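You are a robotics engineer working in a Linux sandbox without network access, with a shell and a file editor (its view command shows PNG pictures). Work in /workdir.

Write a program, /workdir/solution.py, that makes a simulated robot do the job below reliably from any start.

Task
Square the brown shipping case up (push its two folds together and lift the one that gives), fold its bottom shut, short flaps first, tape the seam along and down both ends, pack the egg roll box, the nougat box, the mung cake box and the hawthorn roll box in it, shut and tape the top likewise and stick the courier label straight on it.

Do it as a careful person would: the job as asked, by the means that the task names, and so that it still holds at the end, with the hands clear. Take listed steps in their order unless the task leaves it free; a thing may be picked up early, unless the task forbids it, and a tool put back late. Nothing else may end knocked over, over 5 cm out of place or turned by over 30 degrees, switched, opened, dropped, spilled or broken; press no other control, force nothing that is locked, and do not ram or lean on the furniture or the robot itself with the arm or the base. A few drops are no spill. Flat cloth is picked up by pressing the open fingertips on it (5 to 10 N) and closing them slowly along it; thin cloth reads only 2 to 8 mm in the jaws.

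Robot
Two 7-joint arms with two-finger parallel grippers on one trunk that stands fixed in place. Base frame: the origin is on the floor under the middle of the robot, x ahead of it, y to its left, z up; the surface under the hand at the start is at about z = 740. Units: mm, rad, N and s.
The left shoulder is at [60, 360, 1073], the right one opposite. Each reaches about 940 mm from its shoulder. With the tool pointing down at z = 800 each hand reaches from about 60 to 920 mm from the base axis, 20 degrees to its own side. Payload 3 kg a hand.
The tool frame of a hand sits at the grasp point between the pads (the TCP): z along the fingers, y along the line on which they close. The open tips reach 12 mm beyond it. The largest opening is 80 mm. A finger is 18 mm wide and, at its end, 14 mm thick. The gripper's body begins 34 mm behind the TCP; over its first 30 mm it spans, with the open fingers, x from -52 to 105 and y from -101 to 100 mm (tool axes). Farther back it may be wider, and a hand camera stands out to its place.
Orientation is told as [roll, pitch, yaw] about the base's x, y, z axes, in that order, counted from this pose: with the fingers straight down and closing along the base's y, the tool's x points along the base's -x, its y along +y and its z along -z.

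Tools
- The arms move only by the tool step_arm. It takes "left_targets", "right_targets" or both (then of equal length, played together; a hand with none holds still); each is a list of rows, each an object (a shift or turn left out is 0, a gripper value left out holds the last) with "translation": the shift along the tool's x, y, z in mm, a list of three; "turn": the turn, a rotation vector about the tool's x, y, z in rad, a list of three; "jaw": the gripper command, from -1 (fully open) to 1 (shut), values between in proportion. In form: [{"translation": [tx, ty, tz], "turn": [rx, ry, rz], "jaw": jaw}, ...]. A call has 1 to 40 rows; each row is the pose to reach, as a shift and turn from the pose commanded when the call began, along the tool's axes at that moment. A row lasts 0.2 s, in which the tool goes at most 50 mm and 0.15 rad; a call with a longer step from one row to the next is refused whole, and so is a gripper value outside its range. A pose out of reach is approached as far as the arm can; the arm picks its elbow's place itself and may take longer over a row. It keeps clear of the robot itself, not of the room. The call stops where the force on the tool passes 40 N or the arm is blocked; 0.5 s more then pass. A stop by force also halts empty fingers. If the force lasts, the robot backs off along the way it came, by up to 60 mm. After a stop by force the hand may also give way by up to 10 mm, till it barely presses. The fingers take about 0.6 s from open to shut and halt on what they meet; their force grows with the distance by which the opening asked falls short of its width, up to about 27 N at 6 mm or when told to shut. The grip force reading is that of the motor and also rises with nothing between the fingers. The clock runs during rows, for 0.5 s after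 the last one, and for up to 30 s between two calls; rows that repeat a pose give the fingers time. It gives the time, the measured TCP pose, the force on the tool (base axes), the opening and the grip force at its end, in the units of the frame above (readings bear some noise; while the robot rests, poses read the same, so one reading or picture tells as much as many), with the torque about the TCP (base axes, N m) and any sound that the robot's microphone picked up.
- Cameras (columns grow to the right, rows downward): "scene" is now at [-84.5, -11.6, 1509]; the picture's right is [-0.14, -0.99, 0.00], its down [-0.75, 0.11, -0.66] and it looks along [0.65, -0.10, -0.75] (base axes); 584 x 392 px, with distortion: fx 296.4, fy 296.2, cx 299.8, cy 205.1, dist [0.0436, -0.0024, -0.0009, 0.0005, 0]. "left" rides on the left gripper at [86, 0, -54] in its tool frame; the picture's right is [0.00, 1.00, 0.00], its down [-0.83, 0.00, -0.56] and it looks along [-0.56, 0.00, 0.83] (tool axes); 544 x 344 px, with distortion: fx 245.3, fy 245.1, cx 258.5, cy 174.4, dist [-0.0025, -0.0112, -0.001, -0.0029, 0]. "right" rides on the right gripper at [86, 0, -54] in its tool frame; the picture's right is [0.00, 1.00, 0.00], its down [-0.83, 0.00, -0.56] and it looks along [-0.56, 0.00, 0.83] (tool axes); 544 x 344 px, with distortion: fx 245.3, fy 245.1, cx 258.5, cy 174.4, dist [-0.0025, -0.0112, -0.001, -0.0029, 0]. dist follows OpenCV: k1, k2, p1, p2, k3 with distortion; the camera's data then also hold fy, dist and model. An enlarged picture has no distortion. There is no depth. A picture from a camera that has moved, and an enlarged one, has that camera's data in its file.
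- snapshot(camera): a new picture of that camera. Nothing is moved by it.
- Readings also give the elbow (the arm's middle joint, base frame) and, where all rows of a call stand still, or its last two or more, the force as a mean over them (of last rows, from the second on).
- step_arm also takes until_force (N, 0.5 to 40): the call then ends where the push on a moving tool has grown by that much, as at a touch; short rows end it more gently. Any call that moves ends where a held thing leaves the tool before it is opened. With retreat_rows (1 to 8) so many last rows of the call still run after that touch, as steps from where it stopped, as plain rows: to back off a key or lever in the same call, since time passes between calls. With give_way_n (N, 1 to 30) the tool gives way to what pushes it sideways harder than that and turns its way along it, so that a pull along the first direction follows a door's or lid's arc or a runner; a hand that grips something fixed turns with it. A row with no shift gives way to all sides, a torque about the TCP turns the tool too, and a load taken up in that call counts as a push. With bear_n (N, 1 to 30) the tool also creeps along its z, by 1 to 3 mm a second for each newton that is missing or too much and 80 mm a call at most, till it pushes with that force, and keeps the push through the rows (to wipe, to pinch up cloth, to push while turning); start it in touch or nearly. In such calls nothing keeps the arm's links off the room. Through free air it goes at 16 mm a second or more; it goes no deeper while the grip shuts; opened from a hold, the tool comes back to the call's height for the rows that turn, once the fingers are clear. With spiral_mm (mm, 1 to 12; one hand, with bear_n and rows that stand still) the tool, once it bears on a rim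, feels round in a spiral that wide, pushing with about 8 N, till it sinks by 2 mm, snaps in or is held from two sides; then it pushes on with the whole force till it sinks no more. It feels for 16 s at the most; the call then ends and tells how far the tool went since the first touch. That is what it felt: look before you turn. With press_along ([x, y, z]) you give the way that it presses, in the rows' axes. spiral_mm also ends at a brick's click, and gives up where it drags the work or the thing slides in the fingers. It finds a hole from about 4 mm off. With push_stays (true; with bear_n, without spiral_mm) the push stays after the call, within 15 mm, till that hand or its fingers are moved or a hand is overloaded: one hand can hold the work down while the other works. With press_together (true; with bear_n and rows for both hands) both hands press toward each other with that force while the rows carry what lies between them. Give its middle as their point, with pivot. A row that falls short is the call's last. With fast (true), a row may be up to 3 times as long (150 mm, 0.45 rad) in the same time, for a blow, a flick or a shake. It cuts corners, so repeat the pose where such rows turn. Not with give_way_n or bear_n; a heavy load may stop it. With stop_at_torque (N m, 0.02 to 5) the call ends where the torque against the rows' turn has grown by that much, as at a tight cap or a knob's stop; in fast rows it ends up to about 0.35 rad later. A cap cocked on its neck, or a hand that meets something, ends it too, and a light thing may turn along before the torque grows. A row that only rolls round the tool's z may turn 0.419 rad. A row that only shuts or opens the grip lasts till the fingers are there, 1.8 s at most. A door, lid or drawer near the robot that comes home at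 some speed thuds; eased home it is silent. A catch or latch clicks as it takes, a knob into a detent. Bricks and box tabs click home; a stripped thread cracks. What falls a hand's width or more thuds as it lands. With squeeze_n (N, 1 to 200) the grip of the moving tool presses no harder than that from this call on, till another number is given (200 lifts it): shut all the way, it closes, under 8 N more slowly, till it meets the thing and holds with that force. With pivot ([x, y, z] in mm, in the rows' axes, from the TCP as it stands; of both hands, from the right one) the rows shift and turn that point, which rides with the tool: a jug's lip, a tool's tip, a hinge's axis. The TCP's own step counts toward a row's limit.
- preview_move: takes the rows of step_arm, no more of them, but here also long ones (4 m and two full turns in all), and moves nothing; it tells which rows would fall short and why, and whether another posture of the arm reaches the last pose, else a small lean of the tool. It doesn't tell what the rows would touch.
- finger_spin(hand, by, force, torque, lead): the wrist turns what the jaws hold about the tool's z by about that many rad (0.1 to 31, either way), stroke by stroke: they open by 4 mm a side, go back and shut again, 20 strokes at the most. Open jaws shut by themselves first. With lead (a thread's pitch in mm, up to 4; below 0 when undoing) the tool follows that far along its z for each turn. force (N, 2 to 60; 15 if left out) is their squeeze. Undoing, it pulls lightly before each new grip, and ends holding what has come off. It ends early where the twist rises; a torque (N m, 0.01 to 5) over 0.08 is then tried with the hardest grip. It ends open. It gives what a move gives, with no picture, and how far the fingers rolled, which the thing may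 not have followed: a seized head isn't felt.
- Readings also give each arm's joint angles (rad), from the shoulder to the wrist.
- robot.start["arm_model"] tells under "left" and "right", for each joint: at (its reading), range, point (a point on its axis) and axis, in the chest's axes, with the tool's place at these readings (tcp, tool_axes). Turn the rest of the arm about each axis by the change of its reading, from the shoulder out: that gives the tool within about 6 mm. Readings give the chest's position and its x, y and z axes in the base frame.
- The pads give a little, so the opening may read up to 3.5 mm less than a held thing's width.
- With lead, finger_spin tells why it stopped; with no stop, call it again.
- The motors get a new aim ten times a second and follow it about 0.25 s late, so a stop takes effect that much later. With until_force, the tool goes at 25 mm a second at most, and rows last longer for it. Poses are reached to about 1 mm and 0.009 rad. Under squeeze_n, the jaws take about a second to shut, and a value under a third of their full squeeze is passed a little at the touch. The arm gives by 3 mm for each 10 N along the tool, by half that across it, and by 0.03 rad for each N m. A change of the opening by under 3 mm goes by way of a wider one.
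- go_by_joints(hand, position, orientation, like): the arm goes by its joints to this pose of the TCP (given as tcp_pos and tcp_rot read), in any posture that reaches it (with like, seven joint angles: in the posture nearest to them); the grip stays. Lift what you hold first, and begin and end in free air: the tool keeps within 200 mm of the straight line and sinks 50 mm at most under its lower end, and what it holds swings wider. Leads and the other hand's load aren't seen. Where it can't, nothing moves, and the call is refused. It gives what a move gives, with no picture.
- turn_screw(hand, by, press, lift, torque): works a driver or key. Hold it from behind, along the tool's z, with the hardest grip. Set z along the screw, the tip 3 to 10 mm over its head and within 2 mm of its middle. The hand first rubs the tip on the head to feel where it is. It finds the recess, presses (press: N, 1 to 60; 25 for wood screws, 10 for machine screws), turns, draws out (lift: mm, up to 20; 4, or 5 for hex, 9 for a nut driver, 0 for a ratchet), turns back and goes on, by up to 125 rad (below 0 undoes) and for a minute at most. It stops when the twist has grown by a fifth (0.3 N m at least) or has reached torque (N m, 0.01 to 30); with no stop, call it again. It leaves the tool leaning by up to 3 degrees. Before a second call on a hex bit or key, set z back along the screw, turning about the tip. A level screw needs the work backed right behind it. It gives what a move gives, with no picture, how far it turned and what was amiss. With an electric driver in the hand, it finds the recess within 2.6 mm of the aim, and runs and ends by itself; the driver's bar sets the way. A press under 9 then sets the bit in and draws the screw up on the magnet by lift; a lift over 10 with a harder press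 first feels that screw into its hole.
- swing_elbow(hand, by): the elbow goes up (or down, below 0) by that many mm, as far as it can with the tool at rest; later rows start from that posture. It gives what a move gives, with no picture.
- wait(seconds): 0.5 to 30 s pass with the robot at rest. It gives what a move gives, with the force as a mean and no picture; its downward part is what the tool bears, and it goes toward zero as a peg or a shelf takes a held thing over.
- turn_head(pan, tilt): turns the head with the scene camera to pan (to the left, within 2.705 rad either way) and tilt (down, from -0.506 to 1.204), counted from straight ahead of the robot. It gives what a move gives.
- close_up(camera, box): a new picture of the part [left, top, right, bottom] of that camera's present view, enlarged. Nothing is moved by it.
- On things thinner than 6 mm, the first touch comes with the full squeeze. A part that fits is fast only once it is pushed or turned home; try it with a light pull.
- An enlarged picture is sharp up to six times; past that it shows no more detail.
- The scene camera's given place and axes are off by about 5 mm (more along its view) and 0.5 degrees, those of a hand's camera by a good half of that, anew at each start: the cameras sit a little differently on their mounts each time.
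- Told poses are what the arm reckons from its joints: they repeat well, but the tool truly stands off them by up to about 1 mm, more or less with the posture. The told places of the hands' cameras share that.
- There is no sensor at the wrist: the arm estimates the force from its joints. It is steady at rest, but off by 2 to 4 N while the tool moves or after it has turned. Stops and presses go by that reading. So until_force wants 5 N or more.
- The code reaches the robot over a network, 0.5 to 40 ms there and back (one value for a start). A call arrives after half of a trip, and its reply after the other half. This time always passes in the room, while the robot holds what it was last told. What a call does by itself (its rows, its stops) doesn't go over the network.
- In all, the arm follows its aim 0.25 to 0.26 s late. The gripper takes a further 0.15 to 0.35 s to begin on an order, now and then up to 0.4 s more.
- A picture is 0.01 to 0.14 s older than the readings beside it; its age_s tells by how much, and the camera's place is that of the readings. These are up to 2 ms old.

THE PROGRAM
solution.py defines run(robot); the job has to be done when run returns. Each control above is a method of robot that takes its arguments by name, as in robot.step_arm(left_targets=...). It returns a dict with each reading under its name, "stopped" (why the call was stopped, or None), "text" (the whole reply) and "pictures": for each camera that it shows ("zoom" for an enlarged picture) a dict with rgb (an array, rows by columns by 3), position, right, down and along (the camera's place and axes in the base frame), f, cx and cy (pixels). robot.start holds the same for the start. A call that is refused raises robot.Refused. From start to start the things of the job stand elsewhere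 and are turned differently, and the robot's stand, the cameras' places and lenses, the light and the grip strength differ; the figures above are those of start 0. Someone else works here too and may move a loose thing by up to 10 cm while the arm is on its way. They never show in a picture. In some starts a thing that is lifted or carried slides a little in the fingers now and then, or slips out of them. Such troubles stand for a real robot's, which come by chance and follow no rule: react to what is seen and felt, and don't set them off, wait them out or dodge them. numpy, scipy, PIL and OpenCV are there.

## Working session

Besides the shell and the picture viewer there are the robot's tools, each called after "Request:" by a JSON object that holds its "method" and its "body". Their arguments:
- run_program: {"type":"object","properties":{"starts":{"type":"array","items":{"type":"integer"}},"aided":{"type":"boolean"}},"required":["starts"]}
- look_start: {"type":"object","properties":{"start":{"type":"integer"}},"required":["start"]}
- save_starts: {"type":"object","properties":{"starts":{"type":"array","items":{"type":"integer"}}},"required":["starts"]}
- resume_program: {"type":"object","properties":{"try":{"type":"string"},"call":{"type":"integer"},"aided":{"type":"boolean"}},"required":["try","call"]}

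Start 0 reads:
time_s: 0.0
left_tcp_pos: [530.3, 118.2, 1034.5]
left_tcp_rot: [0.0, -0.002, -0.002]
left_force: [0.0, 0.0, 0.0]
left_torque: [0.0, 0.0, 0.0]
left_finger_gap: 79.9
left_finger_force: 0.1
left_joint angles: [0.374, -0.017, 0.101, 2.189, 0.002, 0.969, 0.471]
left_elbow: [128.0, 324.2, 1390.1]
right_tcp_pos: [506.2, -368.4, 1007.5]
right_tcp_rot: [0.0, 0.0, 0.0]
right_force: [0.0, 0.0, 0.0]
right_torque: [0.0, 0.0, 0.0]
right_finger_gap: 79.9
right_finger_force: 0.2
right_joint angles: [-0.023, -0.218, 0.003, 2.491, 0.002, 0.869, -0.019]
right_elbow: [72.0, -360.1, 1399.1]
chest position: [0.1, 0.0, 1072.9]
chest axes: [[1.0, 0.0, 0.0], [0.0, 1.0, 0.0], [0.0, 0.0, 1.0]]
head pan, tilt: [-0.145, 0.853]
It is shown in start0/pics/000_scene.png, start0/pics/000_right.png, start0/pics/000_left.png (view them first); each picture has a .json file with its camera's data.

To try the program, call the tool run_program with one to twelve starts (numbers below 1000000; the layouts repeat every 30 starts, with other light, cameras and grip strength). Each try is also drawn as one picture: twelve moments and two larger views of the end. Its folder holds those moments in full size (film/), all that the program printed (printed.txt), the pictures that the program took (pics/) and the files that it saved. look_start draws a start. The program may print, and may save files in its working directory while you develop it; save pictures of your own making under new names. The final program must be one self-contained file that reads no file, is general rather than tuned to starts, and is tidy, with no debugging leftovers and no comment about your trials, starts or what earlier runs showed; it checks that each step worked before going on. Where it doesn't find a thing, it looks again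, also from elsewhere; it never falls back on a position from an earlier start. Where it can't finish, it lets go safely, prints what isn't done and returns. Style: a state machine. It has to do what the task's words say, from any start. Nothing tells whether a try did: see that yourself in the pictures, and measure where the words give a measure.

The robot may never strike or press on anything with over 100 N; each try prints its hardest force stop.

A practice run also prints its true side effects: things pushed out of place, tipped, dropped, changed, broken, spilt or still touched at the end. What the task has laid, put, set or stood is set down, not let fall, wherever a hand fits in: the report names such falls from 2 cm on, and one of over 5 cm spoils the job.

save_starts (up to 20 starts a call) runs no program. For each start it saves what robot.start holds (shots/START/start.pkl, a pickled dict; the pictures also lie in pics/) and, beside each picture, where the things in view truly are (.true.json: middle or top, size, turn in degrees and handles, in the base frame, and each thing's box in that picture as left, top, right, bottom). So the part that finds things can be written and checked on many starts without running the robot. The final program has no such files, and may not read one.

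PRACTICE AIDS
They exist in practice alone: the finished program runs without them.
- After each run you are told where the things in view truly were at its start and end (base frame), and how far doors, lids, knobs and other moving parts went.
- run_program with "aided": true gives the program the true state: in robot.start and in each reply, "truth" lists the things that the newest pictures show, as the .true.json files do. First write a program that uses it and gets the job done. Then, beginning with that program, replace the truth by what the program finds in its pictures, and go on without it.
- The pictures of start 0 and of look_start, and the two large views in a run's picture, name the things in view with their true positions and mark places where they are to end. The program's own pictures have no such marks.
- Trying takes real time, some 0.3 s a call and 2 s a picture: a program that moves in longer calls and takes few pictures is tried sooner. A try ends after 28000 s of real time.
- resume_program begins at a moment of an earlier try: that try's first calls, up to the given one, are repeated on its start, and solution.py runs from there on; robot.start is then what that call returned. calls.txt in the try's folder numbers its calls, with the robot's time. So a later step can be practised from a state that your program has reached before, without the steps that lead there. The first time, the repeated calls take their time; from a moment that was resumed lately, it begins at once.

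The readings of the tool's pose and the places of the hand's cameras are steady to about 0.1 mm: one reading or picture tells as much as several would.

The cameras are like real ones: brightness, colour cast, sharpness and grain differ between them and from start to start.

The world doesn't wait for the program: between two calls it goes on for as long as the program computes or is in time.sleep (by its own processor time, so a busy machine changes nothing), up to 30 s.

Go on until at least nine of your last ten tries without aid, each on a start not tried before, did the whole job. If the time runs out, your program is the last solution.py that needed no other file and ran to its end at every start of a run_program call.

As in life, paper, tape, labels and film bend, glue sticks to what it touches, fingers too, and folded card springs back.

```bash
cd /workdir; ls -laR . | head -60; cat start0/pics/*.json; nproc; free -g; python3 -V
```

```text
.:
total 16
drwxr-xr-x  4 agent agent 4096 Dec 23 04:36 .
drwxr-xr-x 22 root  root  4096 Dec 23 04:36 ..
drwxr-xr-x  2 agent agent 4096 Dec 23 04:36 pics
drwxr-xr-x  3 agent agent 4096 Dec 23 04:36 start0

./pics:
total 8
drwxr-xr-x 2 agent agent 4096 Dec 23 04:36 .
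drwxr-xr-x 4 agent agent 4096 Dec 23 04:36 ..

./start0:
total 12
drwxr-xr-x 3 agent agent 4096 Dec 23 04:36 .
drwxr-xr-x 4 agent agent 4096 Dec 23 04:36 ..
drwxr-xr-x 2 agent agent 4096 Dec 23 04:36 pics

./start0/pics:
total 852
drwxr-xr-x 2 agent agent   4096 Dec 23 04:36 .
drwxr-xr-x 3 agent agent   4096 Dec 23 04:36 ..
-rw-r--r-- 1 agent agent    274 Jan  1  1970 000_left.json
-rw-r--r-- 1 agent agent 296135 Jan  1  1970 000_left.png
-rw-r--r-- 1 agent agent    272 Jan  1  1970 000_right.json
-rw-r--r-- 1 agent agent 231580 Jan  1  1970 000_right.png
-rw-r--r-- 1 agent agent    275 Jan  1  1970 000_scene.json
-rw-r--r-- 1 agent agent 316968 Jan  1  1970 000_scene.png
{"position": [443.8, 119.0, 1088.6], "right": [0.0032, 1.0, 0.0019], "down": [0.8263, -0.0038, 0.5633], "along": [0.5633, -0.0003, -0.8263], "f": 245.3, "cx": 258.5, "cy": 174.4, "fy": 245.1, "dist": [-0.0025, -0.0112, -0.001, -0.0029, 0], "model": "radial", "age_s": 0.028}{"position": [420.8, -368.7, 1061.6], "right": [0.0008, 1.0, 0.0016], "down": [0.827, -0.0016, 0.5622], "along": [0.5622, 0.0009, -0.827], "f": 245.3, "cx": 258.5, "cy": 174.4, "fy": 245.1, "dist": [-0.0025, -0.0112, -0.001, -0.0029, 0], "model": "radial", "age_s": 0.045}{"position": [-84.5, -11.6, 1509.0], "right": [-0.1447, -0.9895, 0.0], "down": [-0.7455, 0.109, -0.6575], "along": [0.6506, -0.0951, -0.7534], "f": 296.4, "cx": 299.8, "cy": 205.1, "fy": 296.2, "dist": [0.0436, -0.0024, -0.0009, 0.0005, 0], "model": "radial", "age_s": 0.018}2
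               total        used        free      shared  buff/cache   available
Mem:               3           0           3           0           0           3
Swap:              0           0           0
Python 3.13.15
```

View /workdir/start0/pics/000_scene.png

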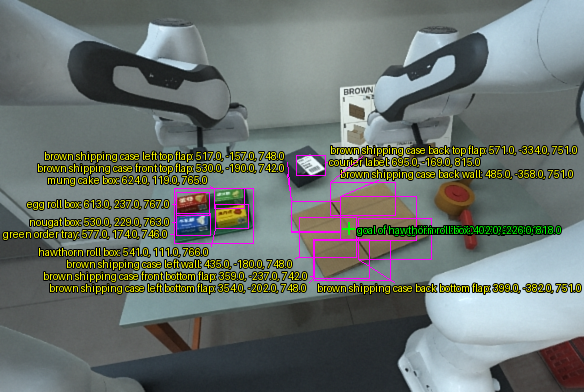

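View /workdir/start0/pics/000_right.png

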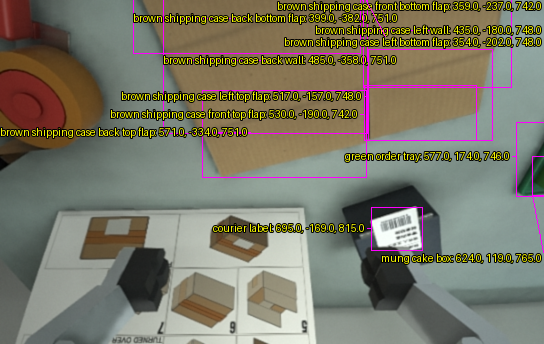

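View /workdir/start0/pics/000_left.png

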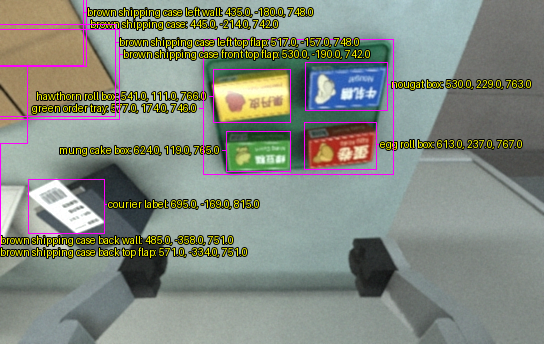

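Request:
{"method": "save_starts", "body": {"starts": [0,1,2,3,4,5,6,7,8,9,10,11,12,13,14,15,16,17,18,19]}}

```text
shots/0: start.pkl, pics/000_scene.true.json, pics/000_right.true.json, pics/000_left.true.json
shots/1: start.pkl, pics/000_scene.true.json, pics/000_right.true.json, pics/000_left.true.json
shots/2: start.pkl, pics/000_scene.true.json, pics/000_right.true.json, pics/000_left.true.json
shots/3: start.pkl, pics/000_scene.true.json, pics/000_right.true.json, pics/000_left.true.json
shots/4: start.pkl, pics/000_scene.true.json, pics/000_right.true.json, pics/000_left.true.json
shots/5: start.pkl, pics/000_scene.true.json, pics/000_right.true.json, pics/000_left.true.json
shots/6: start.pkl, pics/000_scene.true.json, pics/000_right.true.json, pics/000_left.true.json
shots/7: start.pkl, pics/000_scene.true.json, pics/000_right.true.json, pics/000_left.true.json
shots/8: start.pkl, pics/000_scene.true.json, pics/000_right.true.json, pics/000_left.true.json
shots/9: start.pkl, pics/000_scene.true.json, pics/000_right.true.json, pics/000_left.true.json
shots/10: start.pkl, pics/000_scene.true.json, pics/000_right.true.json, pics/000_left.true.json
shots/11: start.pkl, pics/000_scene.true.json, pics/000_right.true.json, pics/000_left.true.json
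shots/12: start.pkl, pics/000_scene.true.json, pics/000_right.true.json, pics/000_left.true.json
shots/13: start.pkl, pics/000_scene.true.json, pics/000_right.true.json, pics/000_left.true.json
shots/14: start.pkl, pics/000_scene.true.json, pics/000_right.true.json, pics/000_left.true.json
shots/15: start.pkl, pics/000_scene.true.json, pics/000_right.true.json, pics/000_left.true.json
shots/16: start.pkl, pics/000_scene.true.json, pics/000_right.true.json, pics/000_left.true.json
shots/17: start.pkl, pics/000_scene.true.json, pics/000_right.true.json, pics/000_left.true.json
shots/18: start.pkl, pics/000_scene.true.json, pics/000_right.true.json, pics/000_left.true.json
shots/19: start.pkl, pics/000_scene.true.json, pics/000_right.true.json, pics/000_left.true.json
```

Request:
{"method": "look_start", "body": {"start": 1}}

```text
time_s: 0.0
left_tcp_pos: [587.7, 250.3, 987.1]
left_tcp_rot: [0.0, 0.002, 0.002]
left_force: [0.0, 0.0, 0.0]
left_torque: [0.0, 0.0, 0.0]
left_finger_gap: 80.0
left_finger_force: 0.1
left_joint angles: [0.103, 0.077, 0.103, 2.204, -0.01, 0.862, 0.215]
left_elbow: [164.0, 340.9, 1382.0]
right_tcp_pos: [453.0, -282.9, 1068.9]
right_tcp_rot: [0.0, 0.0, 0.0]
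right_force: [0.0, 0.0, 0.0]
right_torque: [0.0, 0.0, 0.0]
right_finger_gap: 80.0
right_finger_force: 0.1
right_joint angles: [0.087, -0.449, 0.099, 2.534, 0.049, 1.056, 0.154]
right_elbow: [-4.0, -357.1, 1393.0]
chest position: [0.0, -0.1, 1072.9]
chest axes: [[1.0, 0.0004, 0.0], [-0.0004, 1.0, 0.0], [0.0, 0.0, 1.0]]
head pan, tilt: [0.073, 0.867]
pictures: runs/002_start1/pics/000_scene.png, runs/002_start1/pics/000_right.png, runs/002_start1/pics/000_left.png
```

```bash
cd /workdir; ls -R shots/0; cat shots/0/pics/000_scene.true.json; echo; python3 -c "
import pickle
d=pickle.load(open('shots/0/start.pkl','rb'))
for k,v in d.items():
    if k=='pictures':
        for c,p in v.items(): print(c,{a:(b if a!='rgb' else b.shape) for a,b in p.items()})
    else: print(k,':',v)
"
```

```text
shots/0:
pics
start.pkl

shots/0/pics:
000_left.json
000_left.png
000_left.true.json
000_right.json
000_right.png
000_right.true.json
000_scene.json
000_scene.png
000_scene.true.json
{"time_s": 0.0, "things": [{"name": "brown shipping case", "centre": [445.0, -214.0, 742.0], "size": [220.0, 101.0, 4.0], "yaw": -74.0, "tilt": 0, "foot_top_z": [740.0, 743.0]}, {"name": "egg roll box", "centre": [613.0, 237.0, 767.0], "size": [92.0, 48.0, 38.0], "yaw": -82.0, "tilt": 0, "foot_top_z": [748.0, 786.0], "box": [176, 192, 209, 215]}, {"name": "brown shipping case inside", "top": [402.0, -226.0, 818.0], "size": [208.0, 138.0], "yaw": -74.0}, {"name": "nougat box", "centre": [530.0, 229.0, 763.0], "size": [92.0, 48.0, 30.0], "yaw": -87.0, "tilt": 0, "foot_top_z": [748.0, 778.0], "box": [176, 213, 210, 235]}, {"name": "mung cake box", "centre": [624.0, 119.0, 765.0], "size": [92.0, 48.0, 34.0], "yaw": -88.0, "tilt": 0, "foot_top_z": [748.0, 782.0], "box": [214, 188, 244, 208]}, {"name": "hawthorn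 roll box", "centre": [541.0, 111.0, 766.0], "size": [92.0, 48.0, 36.0], "yaw": -83.0, "tilt": 0, "foot_top_z": [748.0, 784.0], "box": [215, 204, 248, 228]}, {"name": "courier label", "centre": [695.0, -169.0, 815.0], "size": [60.0, 90.0, 0.0], "yaw": -65.0, "tilt": 0, "foot_top_z": [814.0, 816.0], "box": [296, 155, 325, 175]}, {"name": "brown shipping case back wall", "centre": [485.0, -358.0, 751.0], "moves": "turns", "axis": [-0.96, -0.27, 0.0], "pivot": [514.0, -464.0, 749.0], "now": 178.0, "shut_open": [90.0, 0.0], "box": [340, 196, 416, 240]}, {"name": "brown shipping case back top flap", "centre": [571.0, -334.0, 751.0], "handles": [[599.0, -326.0, 751.0]], "moves": "turns", "axis": [-0.27, 0.96, 0.0], "pivot": [534.0, -344.0, 751.0], "now": 0.0, "shut_open": [90.0, 0.0], "box": [330, 182, 395, 215]}, {"name": "brown shipping case back bottom flap", "centre": [399.0, -382.0, 751.0], "handles": [[380.0, -424.0, 751.0]], "moves": "turns", "axis": [0.27, -0.96, 0.0], "pivot": [436.0, -372.0, 751.0], "now": 0.0, "shut_open": [90.0, 0.0], "box": [358, 218, 431, 259]}, {"name": "green order tray", "centre": [577.0, 174.0, 746.0], "size": [180.0, 240.0, 13.0], "yaw": -175.0, "tilt": 0, "foot_top_z": [740.0, 753.0], "box": [174, 188, 253, 243]}, {"name": "brown shipping case front top flap", "centre": [530.0, -190.0, 742.0], "handles": [[559.0, -182.0, 742.0]], "moves": "turns", "axis": [0.27, -0.96, 0.0], "pivot": [494.0, -200.0, 742.0], "now": 0.0, "shut_open": [90.0, 0.0], "box": [291, 201, 340, 231]}, {"name": "brown shipping case left wall", "centre": [435.0, -180.0, 748.0], "moves": "turns", "axis": [-0.96, -0.27, 0.0], "pivot": [455.0, -252.0, 749.0], "now": 2.0, "shut_open": [90.0, 0.0], "box": [299, 217, 356, 257]}, {"name": "brown shipping case front bottom flap",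 "centre": [359.0, -237.0, 742.0], "handles": [[321.0, -211.0, 742.0]], "moves": "turns", "axis": [-0.27, 0.96, 0.0], "pivot": [396.0, -227.0, 742.0], "now": 0.0, "shut_open": [90.0, 0.0], "box": [314, 240, 390, 280]}, {"name": "brown shipping case left top flap", "centre": [517.0, -157.0, 748.0], "handles": [[546.0, -149.0, 748.0]], "moves": "turns", "axis": [-0.27, 0.96, -0.03], "pivot": [480.0, -167.0, 748.0], "now": 0.0, "shut_open": [90.0, 0.0], "box": [291, 201, 340, 232]}, {"name": "brown shipping case left bottom flap", "centre": [354.0, -202.0, 748.0], "handles": [[331.0, -234.0, 749.0]], "moves": "turns", "axis": [0.27, -0.96, 0.03], "pivot": [390.0, -192.0, 748.0], "now": 0.0, "shut_open": [90.0, 0.0], "box": [313, 239, 369, 278]}]}
stopped : None
text : time_s: 0.0
left_tcp_pos: [530.3, 118.2, 1034.5]
left_tcp_rot: [0.0, -0.002, -0.002]
left_force: [0.0, 0.0, 0.0]
left_torque: [0.0, 0.0, 0.0]
left_finger_gap: 79.9
left_finger_force: 0.1
left_joint angles: [0.374, -0.017, 0.101, 2.189, 0.002, 0.969, 0.471]
left_elbow: [128.0, 324.2, 1390.1]
right_tcp_pos: [506.2, -368.4, 1007.5]
right_tcp_rot: [0.0, 0.0, 0.0]
right_force: [0.0, 0.0, 0.0]
right_torque: [0.0, 0.0, 0.0]
right_finger_gap: 79.9
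right_finger_force: 0.2
right_joint angles: [-0.023, -0.218, 0.003, 2.491, 0.002, 0.869, -0.019]
right_elbow: [72.0, -360.1, 1399.1]
chest position: [0.1, 0.0, 1072.9]
chest axes: [[1.0, 0.0, 0.0], [0.0, 1.0, 0.0], [0.0, 0.0, 1.0]]
head pan, tilt: [-0.145, 0.853]
time_s : 0.0
left_tcp_pos : [530.3, 118.2, 1034.5]
left_tcp_rot : [0.0, -0.002, -0.002]
left_force : [0.0, 0.0, 0.0]
left_torque : [0.0, 0.0, 0.0]
left_finger_gap : 79.9
left_finger_force : 0.1
left_joint angles : [0.374, -0.017, 0.101, 2.189, 0.002, 0.969, 0.471]
left_elbow : [128.0, 324.2, 1390.1]
right_tcp_pos : [506.2, -368.4, 1007.5]
right_tcp_rot : [0.0, 0.0, 0.0]
right_force : [0.0, 0.0, 0.0]
right_torque : [0.0, 0.0, 0.0]
right_finger_gap : 79.9
right_finger_force : 0.2
right_joint angles : [-0.023, -0.218, 0.003, 2.491, 0.002, 0.869, -0.019]
right_elbow : [72.0, -360.1, 1399.1]
chest position : [0.1, 0.0, 1072.9]
chest axes : [[1.0, 0.0, 0.0], [0.0, 1.0, 0.0], [0.0, 0.0, 1.0]]
head pan, tilt : [-0.145, 0.853]
scene {'position': array([ -84.5,  -11.6, 1509. ]), 'right': array([-0.1447, -0.9895,  0.    ]), 'down': array([-0.7455,  0.109 , -0.6575]), 'along': array([ 0.6506, -0.0951, -0.7534]), 'f': 296.4, 'cx': 299.8, 'cy': 205.1, 'fy': 296.2, 'dist': array([ 0.0436, -0.0024, -0.0009,  0.0005,  0.    ]), 'model': 'radial', 'age_s': 0.018, 'rgb': (392, 584, 3)}
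right {'position': array([ 420.8, -368.7, 1061.6]), 'right': array([8.0e-04, 1.0e+00, 1.6e-03]), 'down': array([ 0.827 , -0.0016,  0.5622]), 'along': array([ 0.5622,  0.0009, -0.827 ]), 'f': 245.3, 'cx': 258.5, 'cy': 174.4, 'fy': 245.1, 'dist': array([-0.0025, -0.0112, -0.001 , -0.0029,  0.    ]), 'model': 'radial', 'age_s': 0.045, 'rgb': (344, 544, 3)}
left {'position': array([ 443.8,  119. , 1088.6]), 'right': array([0.0032, 1.    , 0.0019]), 'down': array([ 0.8263, -0.0038,  0.5633]), 'along': array([ 5.633e-01, -3.000e-04, -8.263e-01]), 'f': 245.3, 'cx': 258.5, 'cy': 174.4, 'fy': 245.1, 'dist': array([-0.0025, -0.0112, -0.001 , -0.0029,  0.    ]), 'model': 'radial', 'age_s': 0.028, 'rgb': (344, 544, 3)}
arm_model : {'left': {'at': [0.3728, -0.01745, 0.10158, 2.18882, 0.00087, 0.96901, 0.47211], 'range': [[-2.86234, 2.86234], [-1.72788, 1.72788], [-2.86234, 2.86234], [0.10472, 3.03687], [-2.86234, 2.86234], [-0.57596, 3.12414], [-3.64774, 2.07694]], 'point': [[60.0, 360.0, 0.0], [60.0, 360.0, 0.0], [54.9, 362.0, 316.0], [128.2, 324.3, 317.4], [451.6, 158.5, 168.4], [451.6, 158.5, 168.4], [530.1, 118.4, 61.5]], 'axis': [[0.0, 0.0, -1.0], [0.3643, 0.9313, 0.0], [0.0162, -0.0064, -0.9998], [0.4569, 0.8895, 0.0018], [-0.7343, 0.3761, 0.5651], [0.4565, 0.8897, 0.001], [-0.0015, -0.0004, 1.0]], 'slides': [False, False, False, False, False, False, False], 'tcp': [530.2, 118.4, -38.5], 'tool_axes': [[-1.0, 0.002, -0.0015], [0.002, 1.0, 0.0004], [0.0015, 0.0004, -1.0]]}, 'right': {'at': [-0.02269, -0.21886, 0.00401, 2.49128, 0.00105, 0.869, -0.01955], 'range': [[-2.86234, 2.86234], [-1.72788, 1.72788], [-2.86234, 2.86234], [0.10472, 3.03687], [-2.86234, 2.86234], [-0.57596, 3.12414], [-3.64774, 2.07694]], 'point': [[60.0, -360.0, 0.0], [60.0, -360.0, 0.0], [-8.6, -358.4, 308.5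], [71.9, -359.9, 326.4], [418.4, -366.6, 141.5], [418.4, -366.6, 141.5], [506.4, -368.4, 34.5]], 'axis': [[0.0, 0.0, 1.0], [0.0228, 0.9997, 0.0], [-0.217, 0.0049, 0.9762], [0.0188, 0.9998, -0.0009], [0.7637, -0.0149, -0.6455], [0.0195, 0.9998, -0.0001], [0.0002, -0.0001, -1.0]], 'slides': [False, False, False, False, False, False, False], 'tcp': [506.4, -368.4, -65.5], 'tool_axes': [[-1.0, -0.0001, -0.0002], [-0.0001, 1.0, -0.0001], [0.0002, -0.0001, -1.0]]}}
```

```bash
cd /workdir; python3 -c "
from PIL import Image
import numpy as np
W,H=584,392
for part in range(2):
    im=Image.new('RGB',(W*3,H*3))
    for i in range(9):
        s=part*9+i
        a=Image.open(f'shots/{s}/pics/000_scene.png').convert('RGB')
        print(a.size)
        im.paste(a,((i%3)*W,(i//3)*H))
    im.save(f'/tmp/m{part}.png')
"
```

```text
(584, 392)
(584, 392)
(584, 392)
(584, 392)
(584, 392)
(584, 392)
(584, 392)
(584, 392)
(584, 392)
(584, 392)
(584, 392)
(584, 392)
(584, 392)
(584, 392)
(584, 392)
(584, 392)
(584, 392)
(584, 392)
```

View /tmp/m0.png

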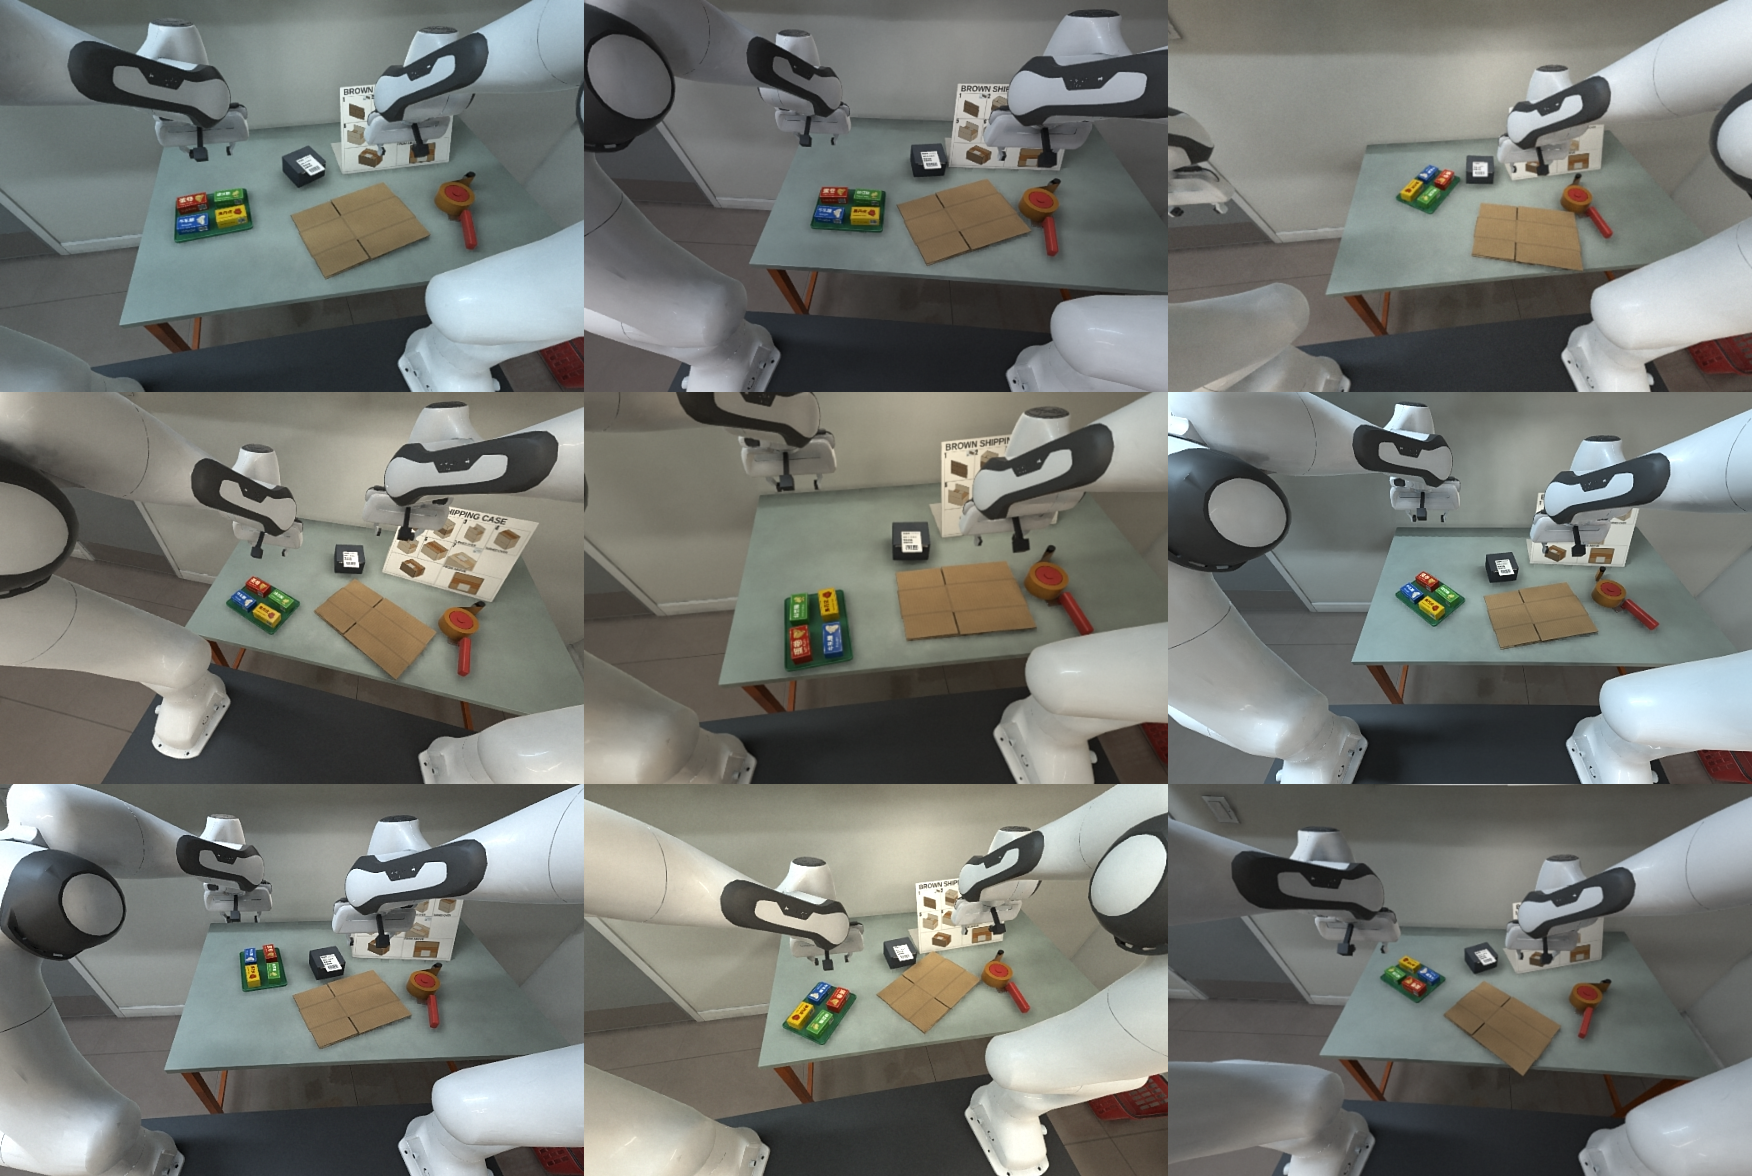

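View /tmp/m1.png

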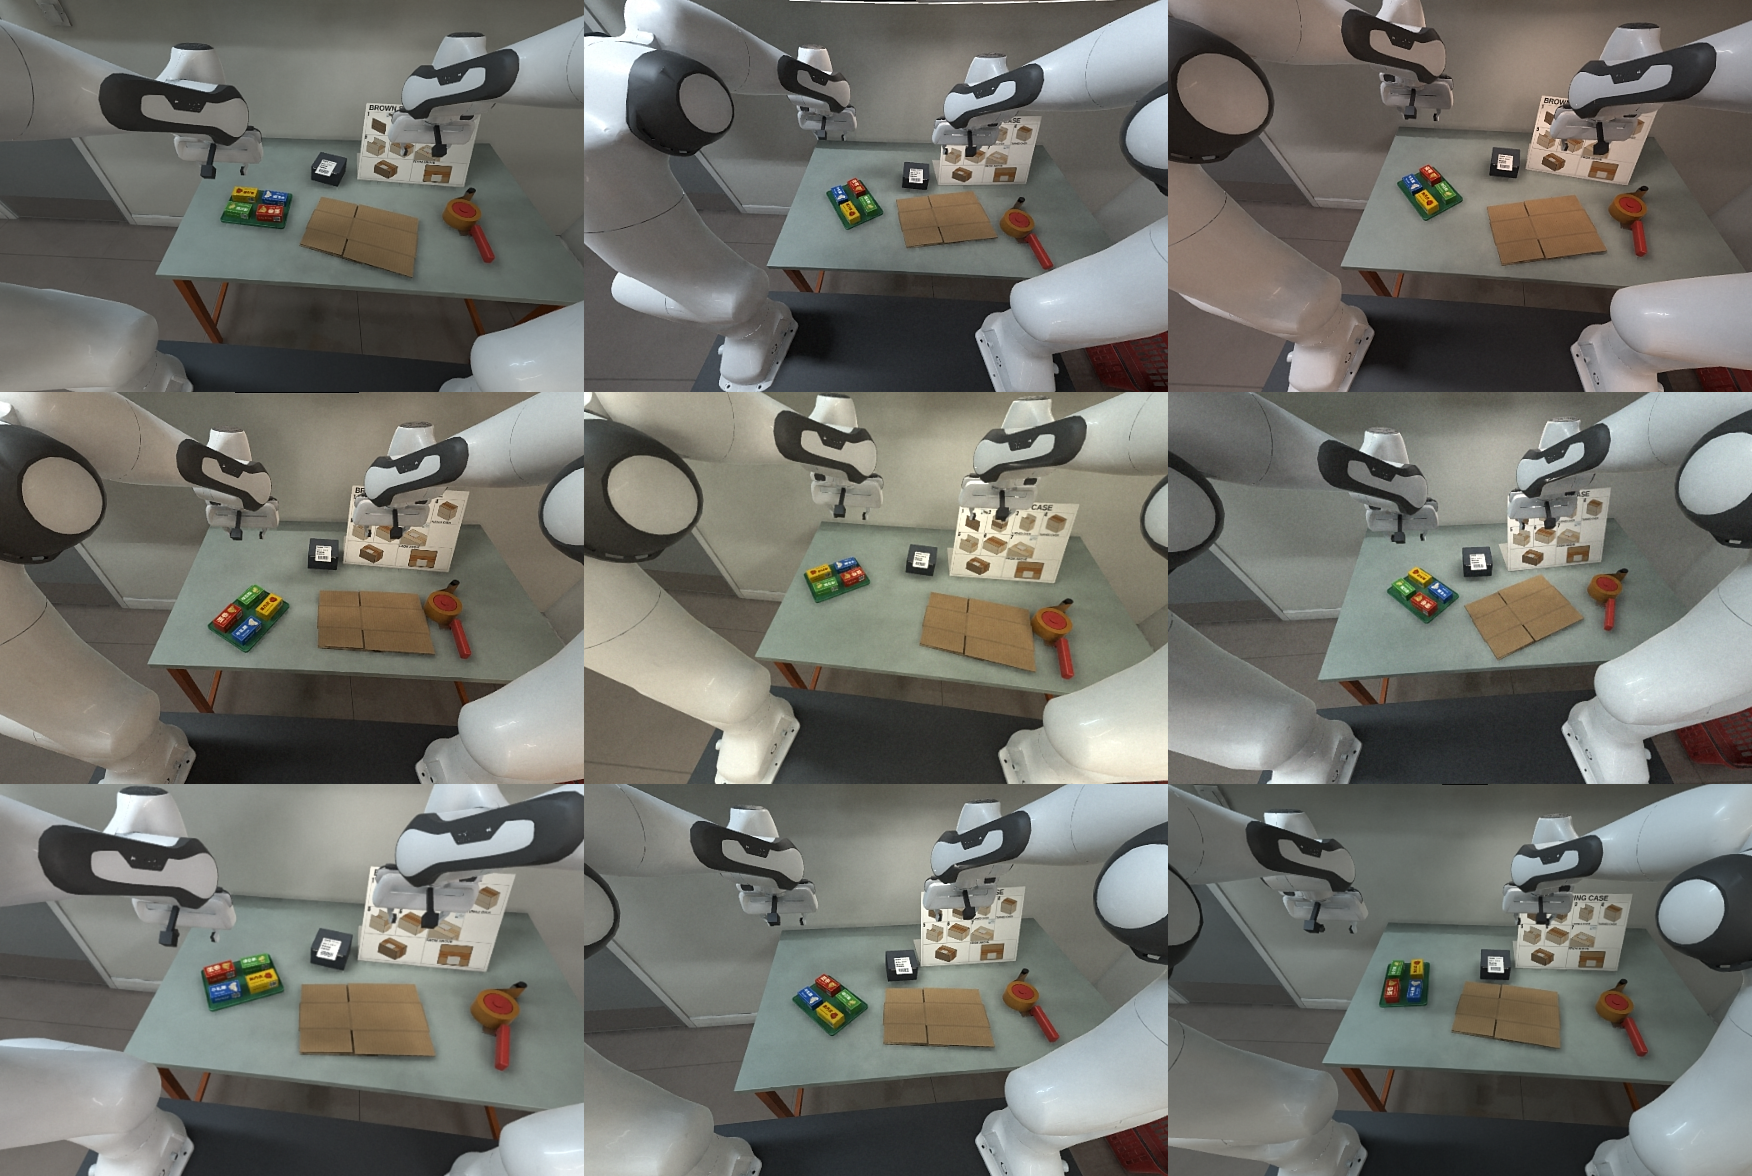

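```bash
cd /workdir; python3 - <<'E'
import json,glob
for s in range(20):
    T={}
    for c in ['scene','right','left']:
        for t in json.load(open(f'shots/{s}/pics/000_{c}.true.json'))['things']:
            T[t['name']]=t
    if s==0: print(list(T))
    out=[]
    for n in T:
        t=T[n]
        if 'moves' in t or n.endswith(' box') or 'inside' in n: continue
        out.append(f"{n[:12]} {t.get('centre')} {t.get('yaw')} {t.get('size') if s<3 else ''}")
    print(s,' | '.join(out))
E
cat > solution.py <<'E'
import numpy as np
from scipy.spatial.transform import Rotation as Rot
def run(robot):
    print([a for a in dir(robot) if not a.startswith('_')])
    r=robot.go_by_joints(hand='right',position=[400,-600,1150],orientation=[0,0,0])
    print(r['text'])
    r=robot.go_by_joints(hand='left',position=[400,500,1150],orientation=[0,0,0])
    r=robot.snapshot(camera='scene')
    print(r.keys())
    r=robot.close_up(camera='scene',box=[330,75,470,180])
    print(r['text'], {k:{a:(b if a!='rgb' else b.shape) for a,b in v.items()} for k,v in r['pictures'].items()})
    r=robot.close_up(camera='scene',box=[410,160,520,260])
    r=robot.close_up(camera='scene',box=[270,135,345,195])
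    r=robot.close_up(camera='scene',box=[280,170,440,290])
    r=robot.step_arm(left_targets=[{'translation':[0,0,0]}])
    print(r.keys(), r['pictures'].keys(), r['text'])
    print(r.get('truth'))
E
```

```text
['brown shipping case', 'egg roll box', 'brown shipping case inside', 'nougat box', 'mung cake box', 'hawthorn roll box', 'courier label', 'brown shipping case back wall', 'brown shipping case back top flap', 'brown shipping case back bottom flap', 'green order tray', 'brown shipping case front top flap', 'brown shipping case left wall', 'brown shipping case front bottom flap', 'brown shipping case left top flap', 'brown shipping case left bottom flap']
0 brown shippi [445.0, -214.0, 742.0] -74.0 [220.0, 101.0, 4.0] | courier labe [695.0, -169.0, 815.0] -65.0 [60.0, 90.0, 0.0] | green order  [577.0, 174.0, 746.0] -175.0 [180.0, 240.0, 13.0]
1 brown shippi [487.0, -141.0, 742.0] -67.0 [220.0, 101.0, 4.0] | courier labe [725.0, -110.0, 815.0] -82.0 [60.0, 90.0, 0.0] | green order  [527.0, 167.0, 746.0] -180.0 [180.0, 240.0, 13.0] | red tape gun [534.0, -469.0, 769.0] -11.0 [307.0, 125.0, 58.0]
2 courier labe [756.0, -147.0, 815.0] -98.0 [60.0, 90.0, 0.0] | red tape gun [550.0, -521.0, 769.0] 6.0 [307.0, 125.0, 58.0] | label feeder [794.0, -152.0, 777.0] -98.0 [120.0, 118.0, 75.0]
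3 brown shippi [496.0, -64.0, 742.0] -123.0  | courier labe [698.0, -9.0, 815.0] -80.0  | green order  [435.0, 295.0, 746.0] 158.0 
4 brown shippi [447.0, -212.0, 742.0] -90.0  | courier labe [635.0, -163.0, 815.0] -96.0  | red tape gun [429.0, -558.0, 769.0] 3.0 
5 brown shippi [491.0, -197.0, 742.0] -79.0  | courier labe [691.0, -154.0, 815.0] -82.0  | green order  [582.0, 154.0, 746.0] 138.0 
6 courier labe [686.0, -171.0, 815.0] -77.0  | green order  [740.0, 109.0, 746.0] 99.0  | label feeder [723.0, -163.0, 777.0] -77.0 
7 brown shippi [496.0, -237.0, 742.0] -54.0  | courier labe [689.0, -215.0, 815.0] -82.0  | green order  [488.0, 140.0, 746.0] 56.0  | red tape gun [508.0, -590.0, 769.0] -1.0 
8 brown shippi [519.0, -22.0, 742.0] -129.0  | courier labe [763.0, -17.0, 815.0] -62.0  | red tape gun [552.0, -407.0, 769.0] -26.0 
9 brown shippi [579.0, -88.0, 742.0] -106.0  | courier labe [824.0, -34.0, 815.0] -109.0  | green order  [651.0, 220.0, 746.0] -5.0  | red tape gun [605.0, -522.0, 769.0] -1.0 
10 courier labe [678.0, -115.0, 815.0] -95.0  | green order  [561.0, 162.0, 746.0] 122.0  | label feeder [716.0, -118.0, 777.0] -95.0 
11 courier labe [719.0, -103.0, 815.0] -95.0  | green order  [593.0, 203.0, 746.0] 130.0  | red tape gun [503.0, -557.0, 769.0] -13.0 
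12 brown shippi [502.0, -144.0, 742.0] -92.0  | courier labe [763.0, -51.0, 815.0] -93.0  | green order  [494.0, 205.0, 746.0] -122.0  | shipping cas [867.0, -355.0, 873.0] -95.0  | label feeder [801.0, -53.0, 777.0] -93.0 
13 brown shippi [463.0, -182.0, 742.0] -99.0  | courier labe [713.0, -46.0, 815.0] -95.0  | shipping cas [803.0, -383.0, 873.0] -90.0  | green order  [630.0, 303.0, 746.0] 34.0  | label feeder [751.0, -50.0, 777.0] -95.0 
14 courier labe [673.0, -94.0, 815.0] -91.0  | green order  [575.0, 134.0, 746.0] -45.0  | shipping cas [791.0, -431.0, 873.0] -86.0  | label feeder [711.0, -94.0, 777.0] -91.0 
15 brown shippi [456.0, -35.0, 742.0] -85.0  | courier labe [672.0, 4.0, 815.0] -101.0  | green order  [560.0, 279.0, 746.0] -153.0  | shipping cas [796.0, -310.0, 873.0] -91.0 
16 brown shippi [475.0, -178.0, 742.0] -97.0  | courier labe [662.0, -160.0, 815.0] -90.0  | green order  [552.0, 129.0, 746.0] 132.0  | label feeder [700.0, -160.0, 777.0] -90.0  | shipping cas [821.0, -460.0, 873.0] -90.0 
17 brown shippi [544.0, -30.0, 742.0] -98.0  | courier labe [712.0, -60.0, 815.0] -90.0  | label feeder [750.0, -60.0, 777.0] -90.0  | shipping cas [871.0, -360.0, 873.0] -90.0  | green order  [656.0, 297.0, 746.0] -84.0 
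18 brown shippi [609.0, -204.0, 742.0] -84.0  | courier labe [824.0, -168.0, 815.0] -60.0  | green order  [680.0, 183.0, 746.0] -128.0 
19 brown shippi [437.0, -72.0, 742.0] -100.0  | courier labe [670.0, 0.0, 815.0] -93.0  | green order  [596.0, 176.0, 746.0] -88.0  | label feeder [708.0, -2.0, 777.0] -93.0  | shipping cas [808.0, -313.0, 873.0] -86.0  | red tape gun [513.0, -404.0, 769.0] -22.0 
```

Request:
{"method": "run_program", "body": {"starts": [0], "aided": true}}

```text
start 0: the program ran to its end; ended at 6 s after 8 calls; force stops 0; side effects: none; picture: runs/003_start0/film.png
truly, at the start (base frame, mm): brown shipping case middle [445.0, -214.0, 742.0], turned -74.0 degrees; egg roll box middle [613.0, 237.0, 767.0], turned -82.0 degrees; brown shipping case inside top [402.0, -226.0, 818.0], turned -74.0 degrees; nougat box middle [530.0, 229.0, 763.0], turned -87.0 degrees; mung cake box middle [624.0, 119.0, 765.0], turned -88.0 degrees; hawthorn roll box middle [541.0, 111.0, 766.0], turned -83.0 degrees; courier label middle [695.0, -169.0, 815.0], turned -65.0 degrees; brown shipping case back wall middle [485.0, -358.0, 751.0], turned to 178.0 degrees (shut 90.0, open 0.0); brown shipping case back top flap middle [571.0, -334.0, 751.0], turned to 0.0 degrees (shut 90.0, open 0.0); brown shipping case back bottom flap middle [399.0, -382.0, 751.0], turned to 0.0 degrees (shut 90.0, open 0.0); green order tray middle [577.0, 174.0, 746.0], turned -175.0 degrees; brown shipping case front top flap middle [530.0, -190.0, 742.0], turned to 0.0 degrees (shut 90.0, open 0.0); brown shipping case left wall middle [435.0, -180.0, 748.0], turned to 2.0 degrees (shut 90.0, open 0.0); brown shipping case front bottom flap middle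 [359.0, -237.0, 742.0], turned to 0.0 degrees (shut 90.0, open 0.0); brown shipping case left top flap middle [517.0, -157.0, 748.0], turned to 0.0 degrees (shut 90.0, open 0.0); brown shipping case left bottom flap middle [354.0, -202.0, 748.0], turned to 0.0 degrees (shut 90.0, open 0.0)
truly, at the end (base frame, mm): brown shipping case middle [445.0, -214.0, 742.0], turned -74.0 degrees; egg roll box middle [613.0, 237.0, 767.0], turned -82.0 degrees; brown shipping case inside top [402.0, -226.0, 818.0], turned -74.0 degrees; nougat box middle [530.0, 229.0, 763.0], turned -87.0 degrees; mung cake box middle [624.0, 119.0, 765.0], turned -88.0 degrees; hawthorn roll box middle [541.0, 111.0, 766.0], turned -83.0 degrees; courier label middle [695.0, -169.0, 815.0], turned -65.0 degrees; red tape gun middle [473.0, -618.0, 769.0], turned -21.0 degrees
truly, parts that move: brown shipping case back wall turns from 90 (shut) to 0 (open) degrees: 178 at the start, 178 to 178 on the way, 178 at the end; brown shipping case back top flap turns from 90 (shut) to 0 (open) degrees: 0 at the start, 0 to 0 on the way, 0 at the end; brown shipping case back bottom flap turns from 90 (shut) to 0 (open) degrees: 0 at the start, 0 to 0 on the way, 0 at the end; brown shipping case front top flap turns from 90 (shut) to 0 (open) degrees: 0 at the start, 0 to 0 on the way, 0 at the end; brown shipping case left wall turns from 90 (shut) to 0 (open) degrees: 2 at the start, 2 to 2 on the way, 2 at the end; brown shipping case front bottom flap turns from 90 (shut) to 0 (open) degrees: 0 at the start, 0 to 0 on the way, 0 at the end; brown shipping case left top flap turns from 90 (shut) to 0 (open) degrees: 0 at the start, 0 to 0 on the way, 0 at the end; brown shipping case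 left bottom flap turns from 90 (shut) to 0 (open) degrees: 0 at the start, 0 to 0 on the way, 0 at the end
ed', 'text', 'time_s', 'left_tcp_pos', 'left_tcp_rot', 'left_force', 'left_mean force', 'left_torque', 'left_finger_gap', 'left_finger_force', 'left_joint angles', 'left_elbow', 'right_tcp_pos', 'right_tcp_rot', 'right_force', 'right_mean force', 'right_torque', 'right_finger_gap', 'right_finger_force', 'right_joint angles', 'right_elbow', "left joints allow a turn about the tool's z of", 'chest position', 'chest axes', 'head pan, tilt', 'truth', 'pictures']) dict_keys([]) time_s: 5.9
left_tcp_pos: [399.7, 500.0, 1150.4]
left_tcp_rot: [-0.003, 0.0, 0.002]
left_force: [0.8, 0.1, 1.8]
left_mean force: [0.91, -0.27, 1.36]
left_torque: [-0.01, 0.15, 0.09]
left_finger_gap: 79.9
left_finger_force: 0.0
left_joint angles: [0.086, -0.661, -0.384, 2.438, -0.236, 1.335, -0.166]
left_elbow: [-71.0, 402.0, 1369.0]
right_tcp_pos: [399.9, -600.3, 1150.0]
right_tcp_rot: [0.002, 0.0, 0.003]
right_force: [0.5, 1.2, 0.8]
right_mean force: [0.43, 1.99, 1.87]
right_torque: [-0.09, 0.12, -0.12]
right_finger_gap: 79.9
right_finger_force: 0.2
right_joint angles: [-0.126, -0.494, -0.414, 2.318, -0.199, 1.288, -0.442]
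right_elbow: [-27.0, -383.1, 1386.9]
left joints allow a turn about the tool's z of: [4.363, -3.491]
chest position: [0.1, 0.0, 1072.9]
chest axes: [[1.0, 0.0, 0.0], [0.0, 1.0, 0.0], [0.0, 0.0, 1.0]]
head pan, tilt: [-0.145, 0.853]
[{'name': 'brown shipping case', 'centre': [445.0, -214.0, 742.0], 'size': [220.0, 101.0, 4.0], 'yaw': -74.0, 'tilt': 0, 'foot_top_z': [740.0, 743.0]}, {'name': 'egg roll box', 'centre': [613.0, 237.0, 767.0], 'size': [92.0, 48.0, 38.0], 'yaw': -82.0, 'tilt': 0, 'foot_top_z': [748.0, 786.0]}, {'name': 'brown shipping case inside', 'top': [402.0, -226.0, 818.0], 'size': [208.0, 138.0], 'yaw': -74.0}, {'name': 'nougat box', 'centre': [530.0, 229.0, 763.0], 'size': [92.0, 48.0, 30.0], 'yaw': -87.0, 'tilt': 0, 'foot_top_z': [748.0, 778.0]}, {'name': 'mung cake box', 'centre': [624.0, 119.0, 765.0], 'size': [92.0, 48.0, 34.0], 'yaw': -88.0, 'tilt': 0, 'foot_top_z': [748.0, 782.0]}, {'name': 'hawthorn roll box', 'centre': [541.0, 111.0, 766.0], 'size': [92.0, 48.0, 36.0], 'yaw': -83.0, 'tilt': 0, 'foot_top_z': [748.0, 784.0]}, {'name': 'courier label', 'centre': [695.0, -169.0, 815.0], 'size': [60.0, 90.0, 0.0], 'yaw': -65.0, 'tilt': 0, 'foot_top_z': [814.0, 816.0]}, {'name': 'red tape gun', 'centre': [473.0, -618.0, 769.0], 'size': [307.0, 125.0, 58.0], 'yaw': -21.0, 'tilt': 0, 'foot_top_z': [740.0, 798.0], 'handles': [[379.0, -601.0, 769.0]]}]
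```

```bash
cd /workdir; ls -R runs/003_start0; head -c 2500 runs/003_start0/printed.txt; cat runs/003_start0/calls.txt
```

```text
runs/003_start0:
calls.txt
film
film.png
pics
printed.txt
solution.py

runs/003_start0/film:
00_0s.png
01_0s.png
02_0s.png
03_4s.png
04_4s.png
05_4s.png
06_4s.png
07_4s.png
08_4s.png
09_6s.png
10_6s.png
11_6s.png

runs/003_start0/pics:
000_left.json
000_left.png
000_right.json
000_right.png
000_scene.json
000_scene.png
003_scene.json
003_scene.png
004_zoom.json
004_zoom.png
005_zoom.json
005_zoom.png
006_zoom.json
006_zoom.png
007_zoom.json
007_zoom.png
['Refused', 'start']
time_s: 1.6
left_tcp_pos: [530.2, 117.8, 1034.5]
left_tcp_rot: [0.0, -0.002, -0.003]
left_force: [0.8, -0.7, 0.5]
left_torque: [-0.01, 0.09, -0.07]
left_finger_gap: 79.9
left_finger_force: 0.1
left_joint angles: [0.374, -0.017, 0.103, 2.189, 0.0, 0.969, 0.473]
left_elbow: [128.0, 324.2, 1390.1]
right_tcp_pos: [399.4, -600.3, 1150.0]
right_tcp_rot: [0.0, -0.007, 0.002]
right_force: [0.7, 1.6, 1.6]
right_torque: [-0.04, 0.22, -0.1]
right_finger_gap: 79.9
right_finger_force: 0.1
right_joint angles: [-0.126, -0.501, -0.415, 2.325, -0.201, 1.281, -0.442]
right_elbow: [-28.9, -382.0, 1386.1]
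chest position: [0.1, 0.0, 1072.9]
chest axes: [[1.0, -0.0003, 0.0], [0.0003, 1.0, 0.0], [0.0, 0.0, 1.0]]
head pan, tilt: [-0.145, 0.853]
dict_keys(['stopped', 'text', 'taken', 'truth', 'pictures'])
3.76 times; it has an f, cx and cy of its own {'zoom': {'position': array([ -84.5,  -11.6, 1509. ]), 'right': array([-0.1446, -0.9895,  0.    ]), 'down': array([-0.7455,  0.109 , -0.6575]), 'along': array([ 0.6506, -0.0951, -0.7534]), 'f': 1113.5, 'cx': -79.2, 'cy': 484.0, 'age_s': 0.041, 'rgb': (391, 584, 3)}}
dict_keys(['stopped', 'text', 'time_s', 'left_tcp_pos', 'left_tcp_rot', 'left_force', 'left_mean force', 'left_torque', 'left_finger_gap', 'left_finger_force', 'left_joint angles', 'left_elbow', 'right_tcp_pos', 'right_tcp_rot', 'right_force', 'right_mean force', 'right_torque', 'right_finger_gap', 'right_finger_force', 'right_joint angles', 'right_elbow', "left joints allow a turn about the tool's z of", 'chest position', 'chest axes', 'head pan, tilt', 'truth', 'pictures']) dict_keys([]) time_s: 5.9
left_tcp_pos: [399.7, 500.0, 1150.4]
left_tcp_rot: [-0.003, 0.0, 0.002]
left_force: [0.8, 0.1, 1.8]
left_mean force: [0.91, -0.27, 1.36]
left_torque: [-0.01, 0.15, 0.09]
left_finger_gap: 79.9
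left_finger_force: 0.0
left_joint angles: [0.086, -0.661, -0.384, 2.438, -0.236, 1.335, -0.166]
left_elbow: [-71.0, 402.0, 1369.0]
right_tcp_pos: [399.9, -600.3, 1150.0]
right_tcp_rot: [0.002, 0.0, 0.003]
right_force: [0.5, 1.2, 0.8]
right_mean force: [0.43, 1.99, 1.87]
right_torque: [-0.09, 0.12, -0.12]
right_finger_gap: 79.9
right_finger_force: 0.2
right_joint angles: [-0.126, -0.494, -0.414, 2.318, -0.199, 1.288, -0.442]
right_elbow: [-27.0, -383.1, 1386.9]
left joints allow a turn about the tool's z of: [4.363, -3.491]
chest position: [0.1, 0.0, 1072.9]
chest axes: [[1.0, 0.0, 0.0], [0.0, 1.0, 0.0], [0.0, 0.0, 1.0]]
head pan, tilt: [-0.145, 0.853]
[{'name': 'brow1 1.6 s go_by_joints
2 4.1 s go_by_joints
3 4.2 s snapshot
4 4.2 s close_up
5 4.3 s close_up
6 4.3 s close_up
7 4.4 s close_up
8 5.9 s step_arm
```

```bash
cd /workdir; mkdir -p dev; cat > dev/mont.py <<'E'
#!/usr/bin/env python3
"""mont.py out.png cols scale files..."""
import sys
from PIL import Image, ImageDraw
out,cols,scale=sys.argv[1],int(sys.argv[2]),float(sys.argv[3]); fs=sys.argv[4:]
ims=[Image.open(f).convert('RGB') for f in fs]
ims=[i.resize((int(i.width*scale),int(i.height*scale)),Image.LANCZOS) for i in ims]
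W=max(i.width for i in ims);H=max(i.height for i in ims)
rows=(len(ims)+cols-1)//cols
M=Image.new('RGB',(W*cols,H*rows))
for k,(i,f) in enumerate(zip(ims,fs)):
    ImageDraw.Draw(i).text((3,3),f.split('/')[-1],fill=(255,255,0))
    M.paste(i,((k%cols)*W,(k//cols)*H))
M.save(out)
E
chmod +x dev/mont.py; dev/mont.py /tmp/a.png 2 1.3 runs/003_start0/pics/00[4-7]_zoom.png
```

```text
(no output)
```

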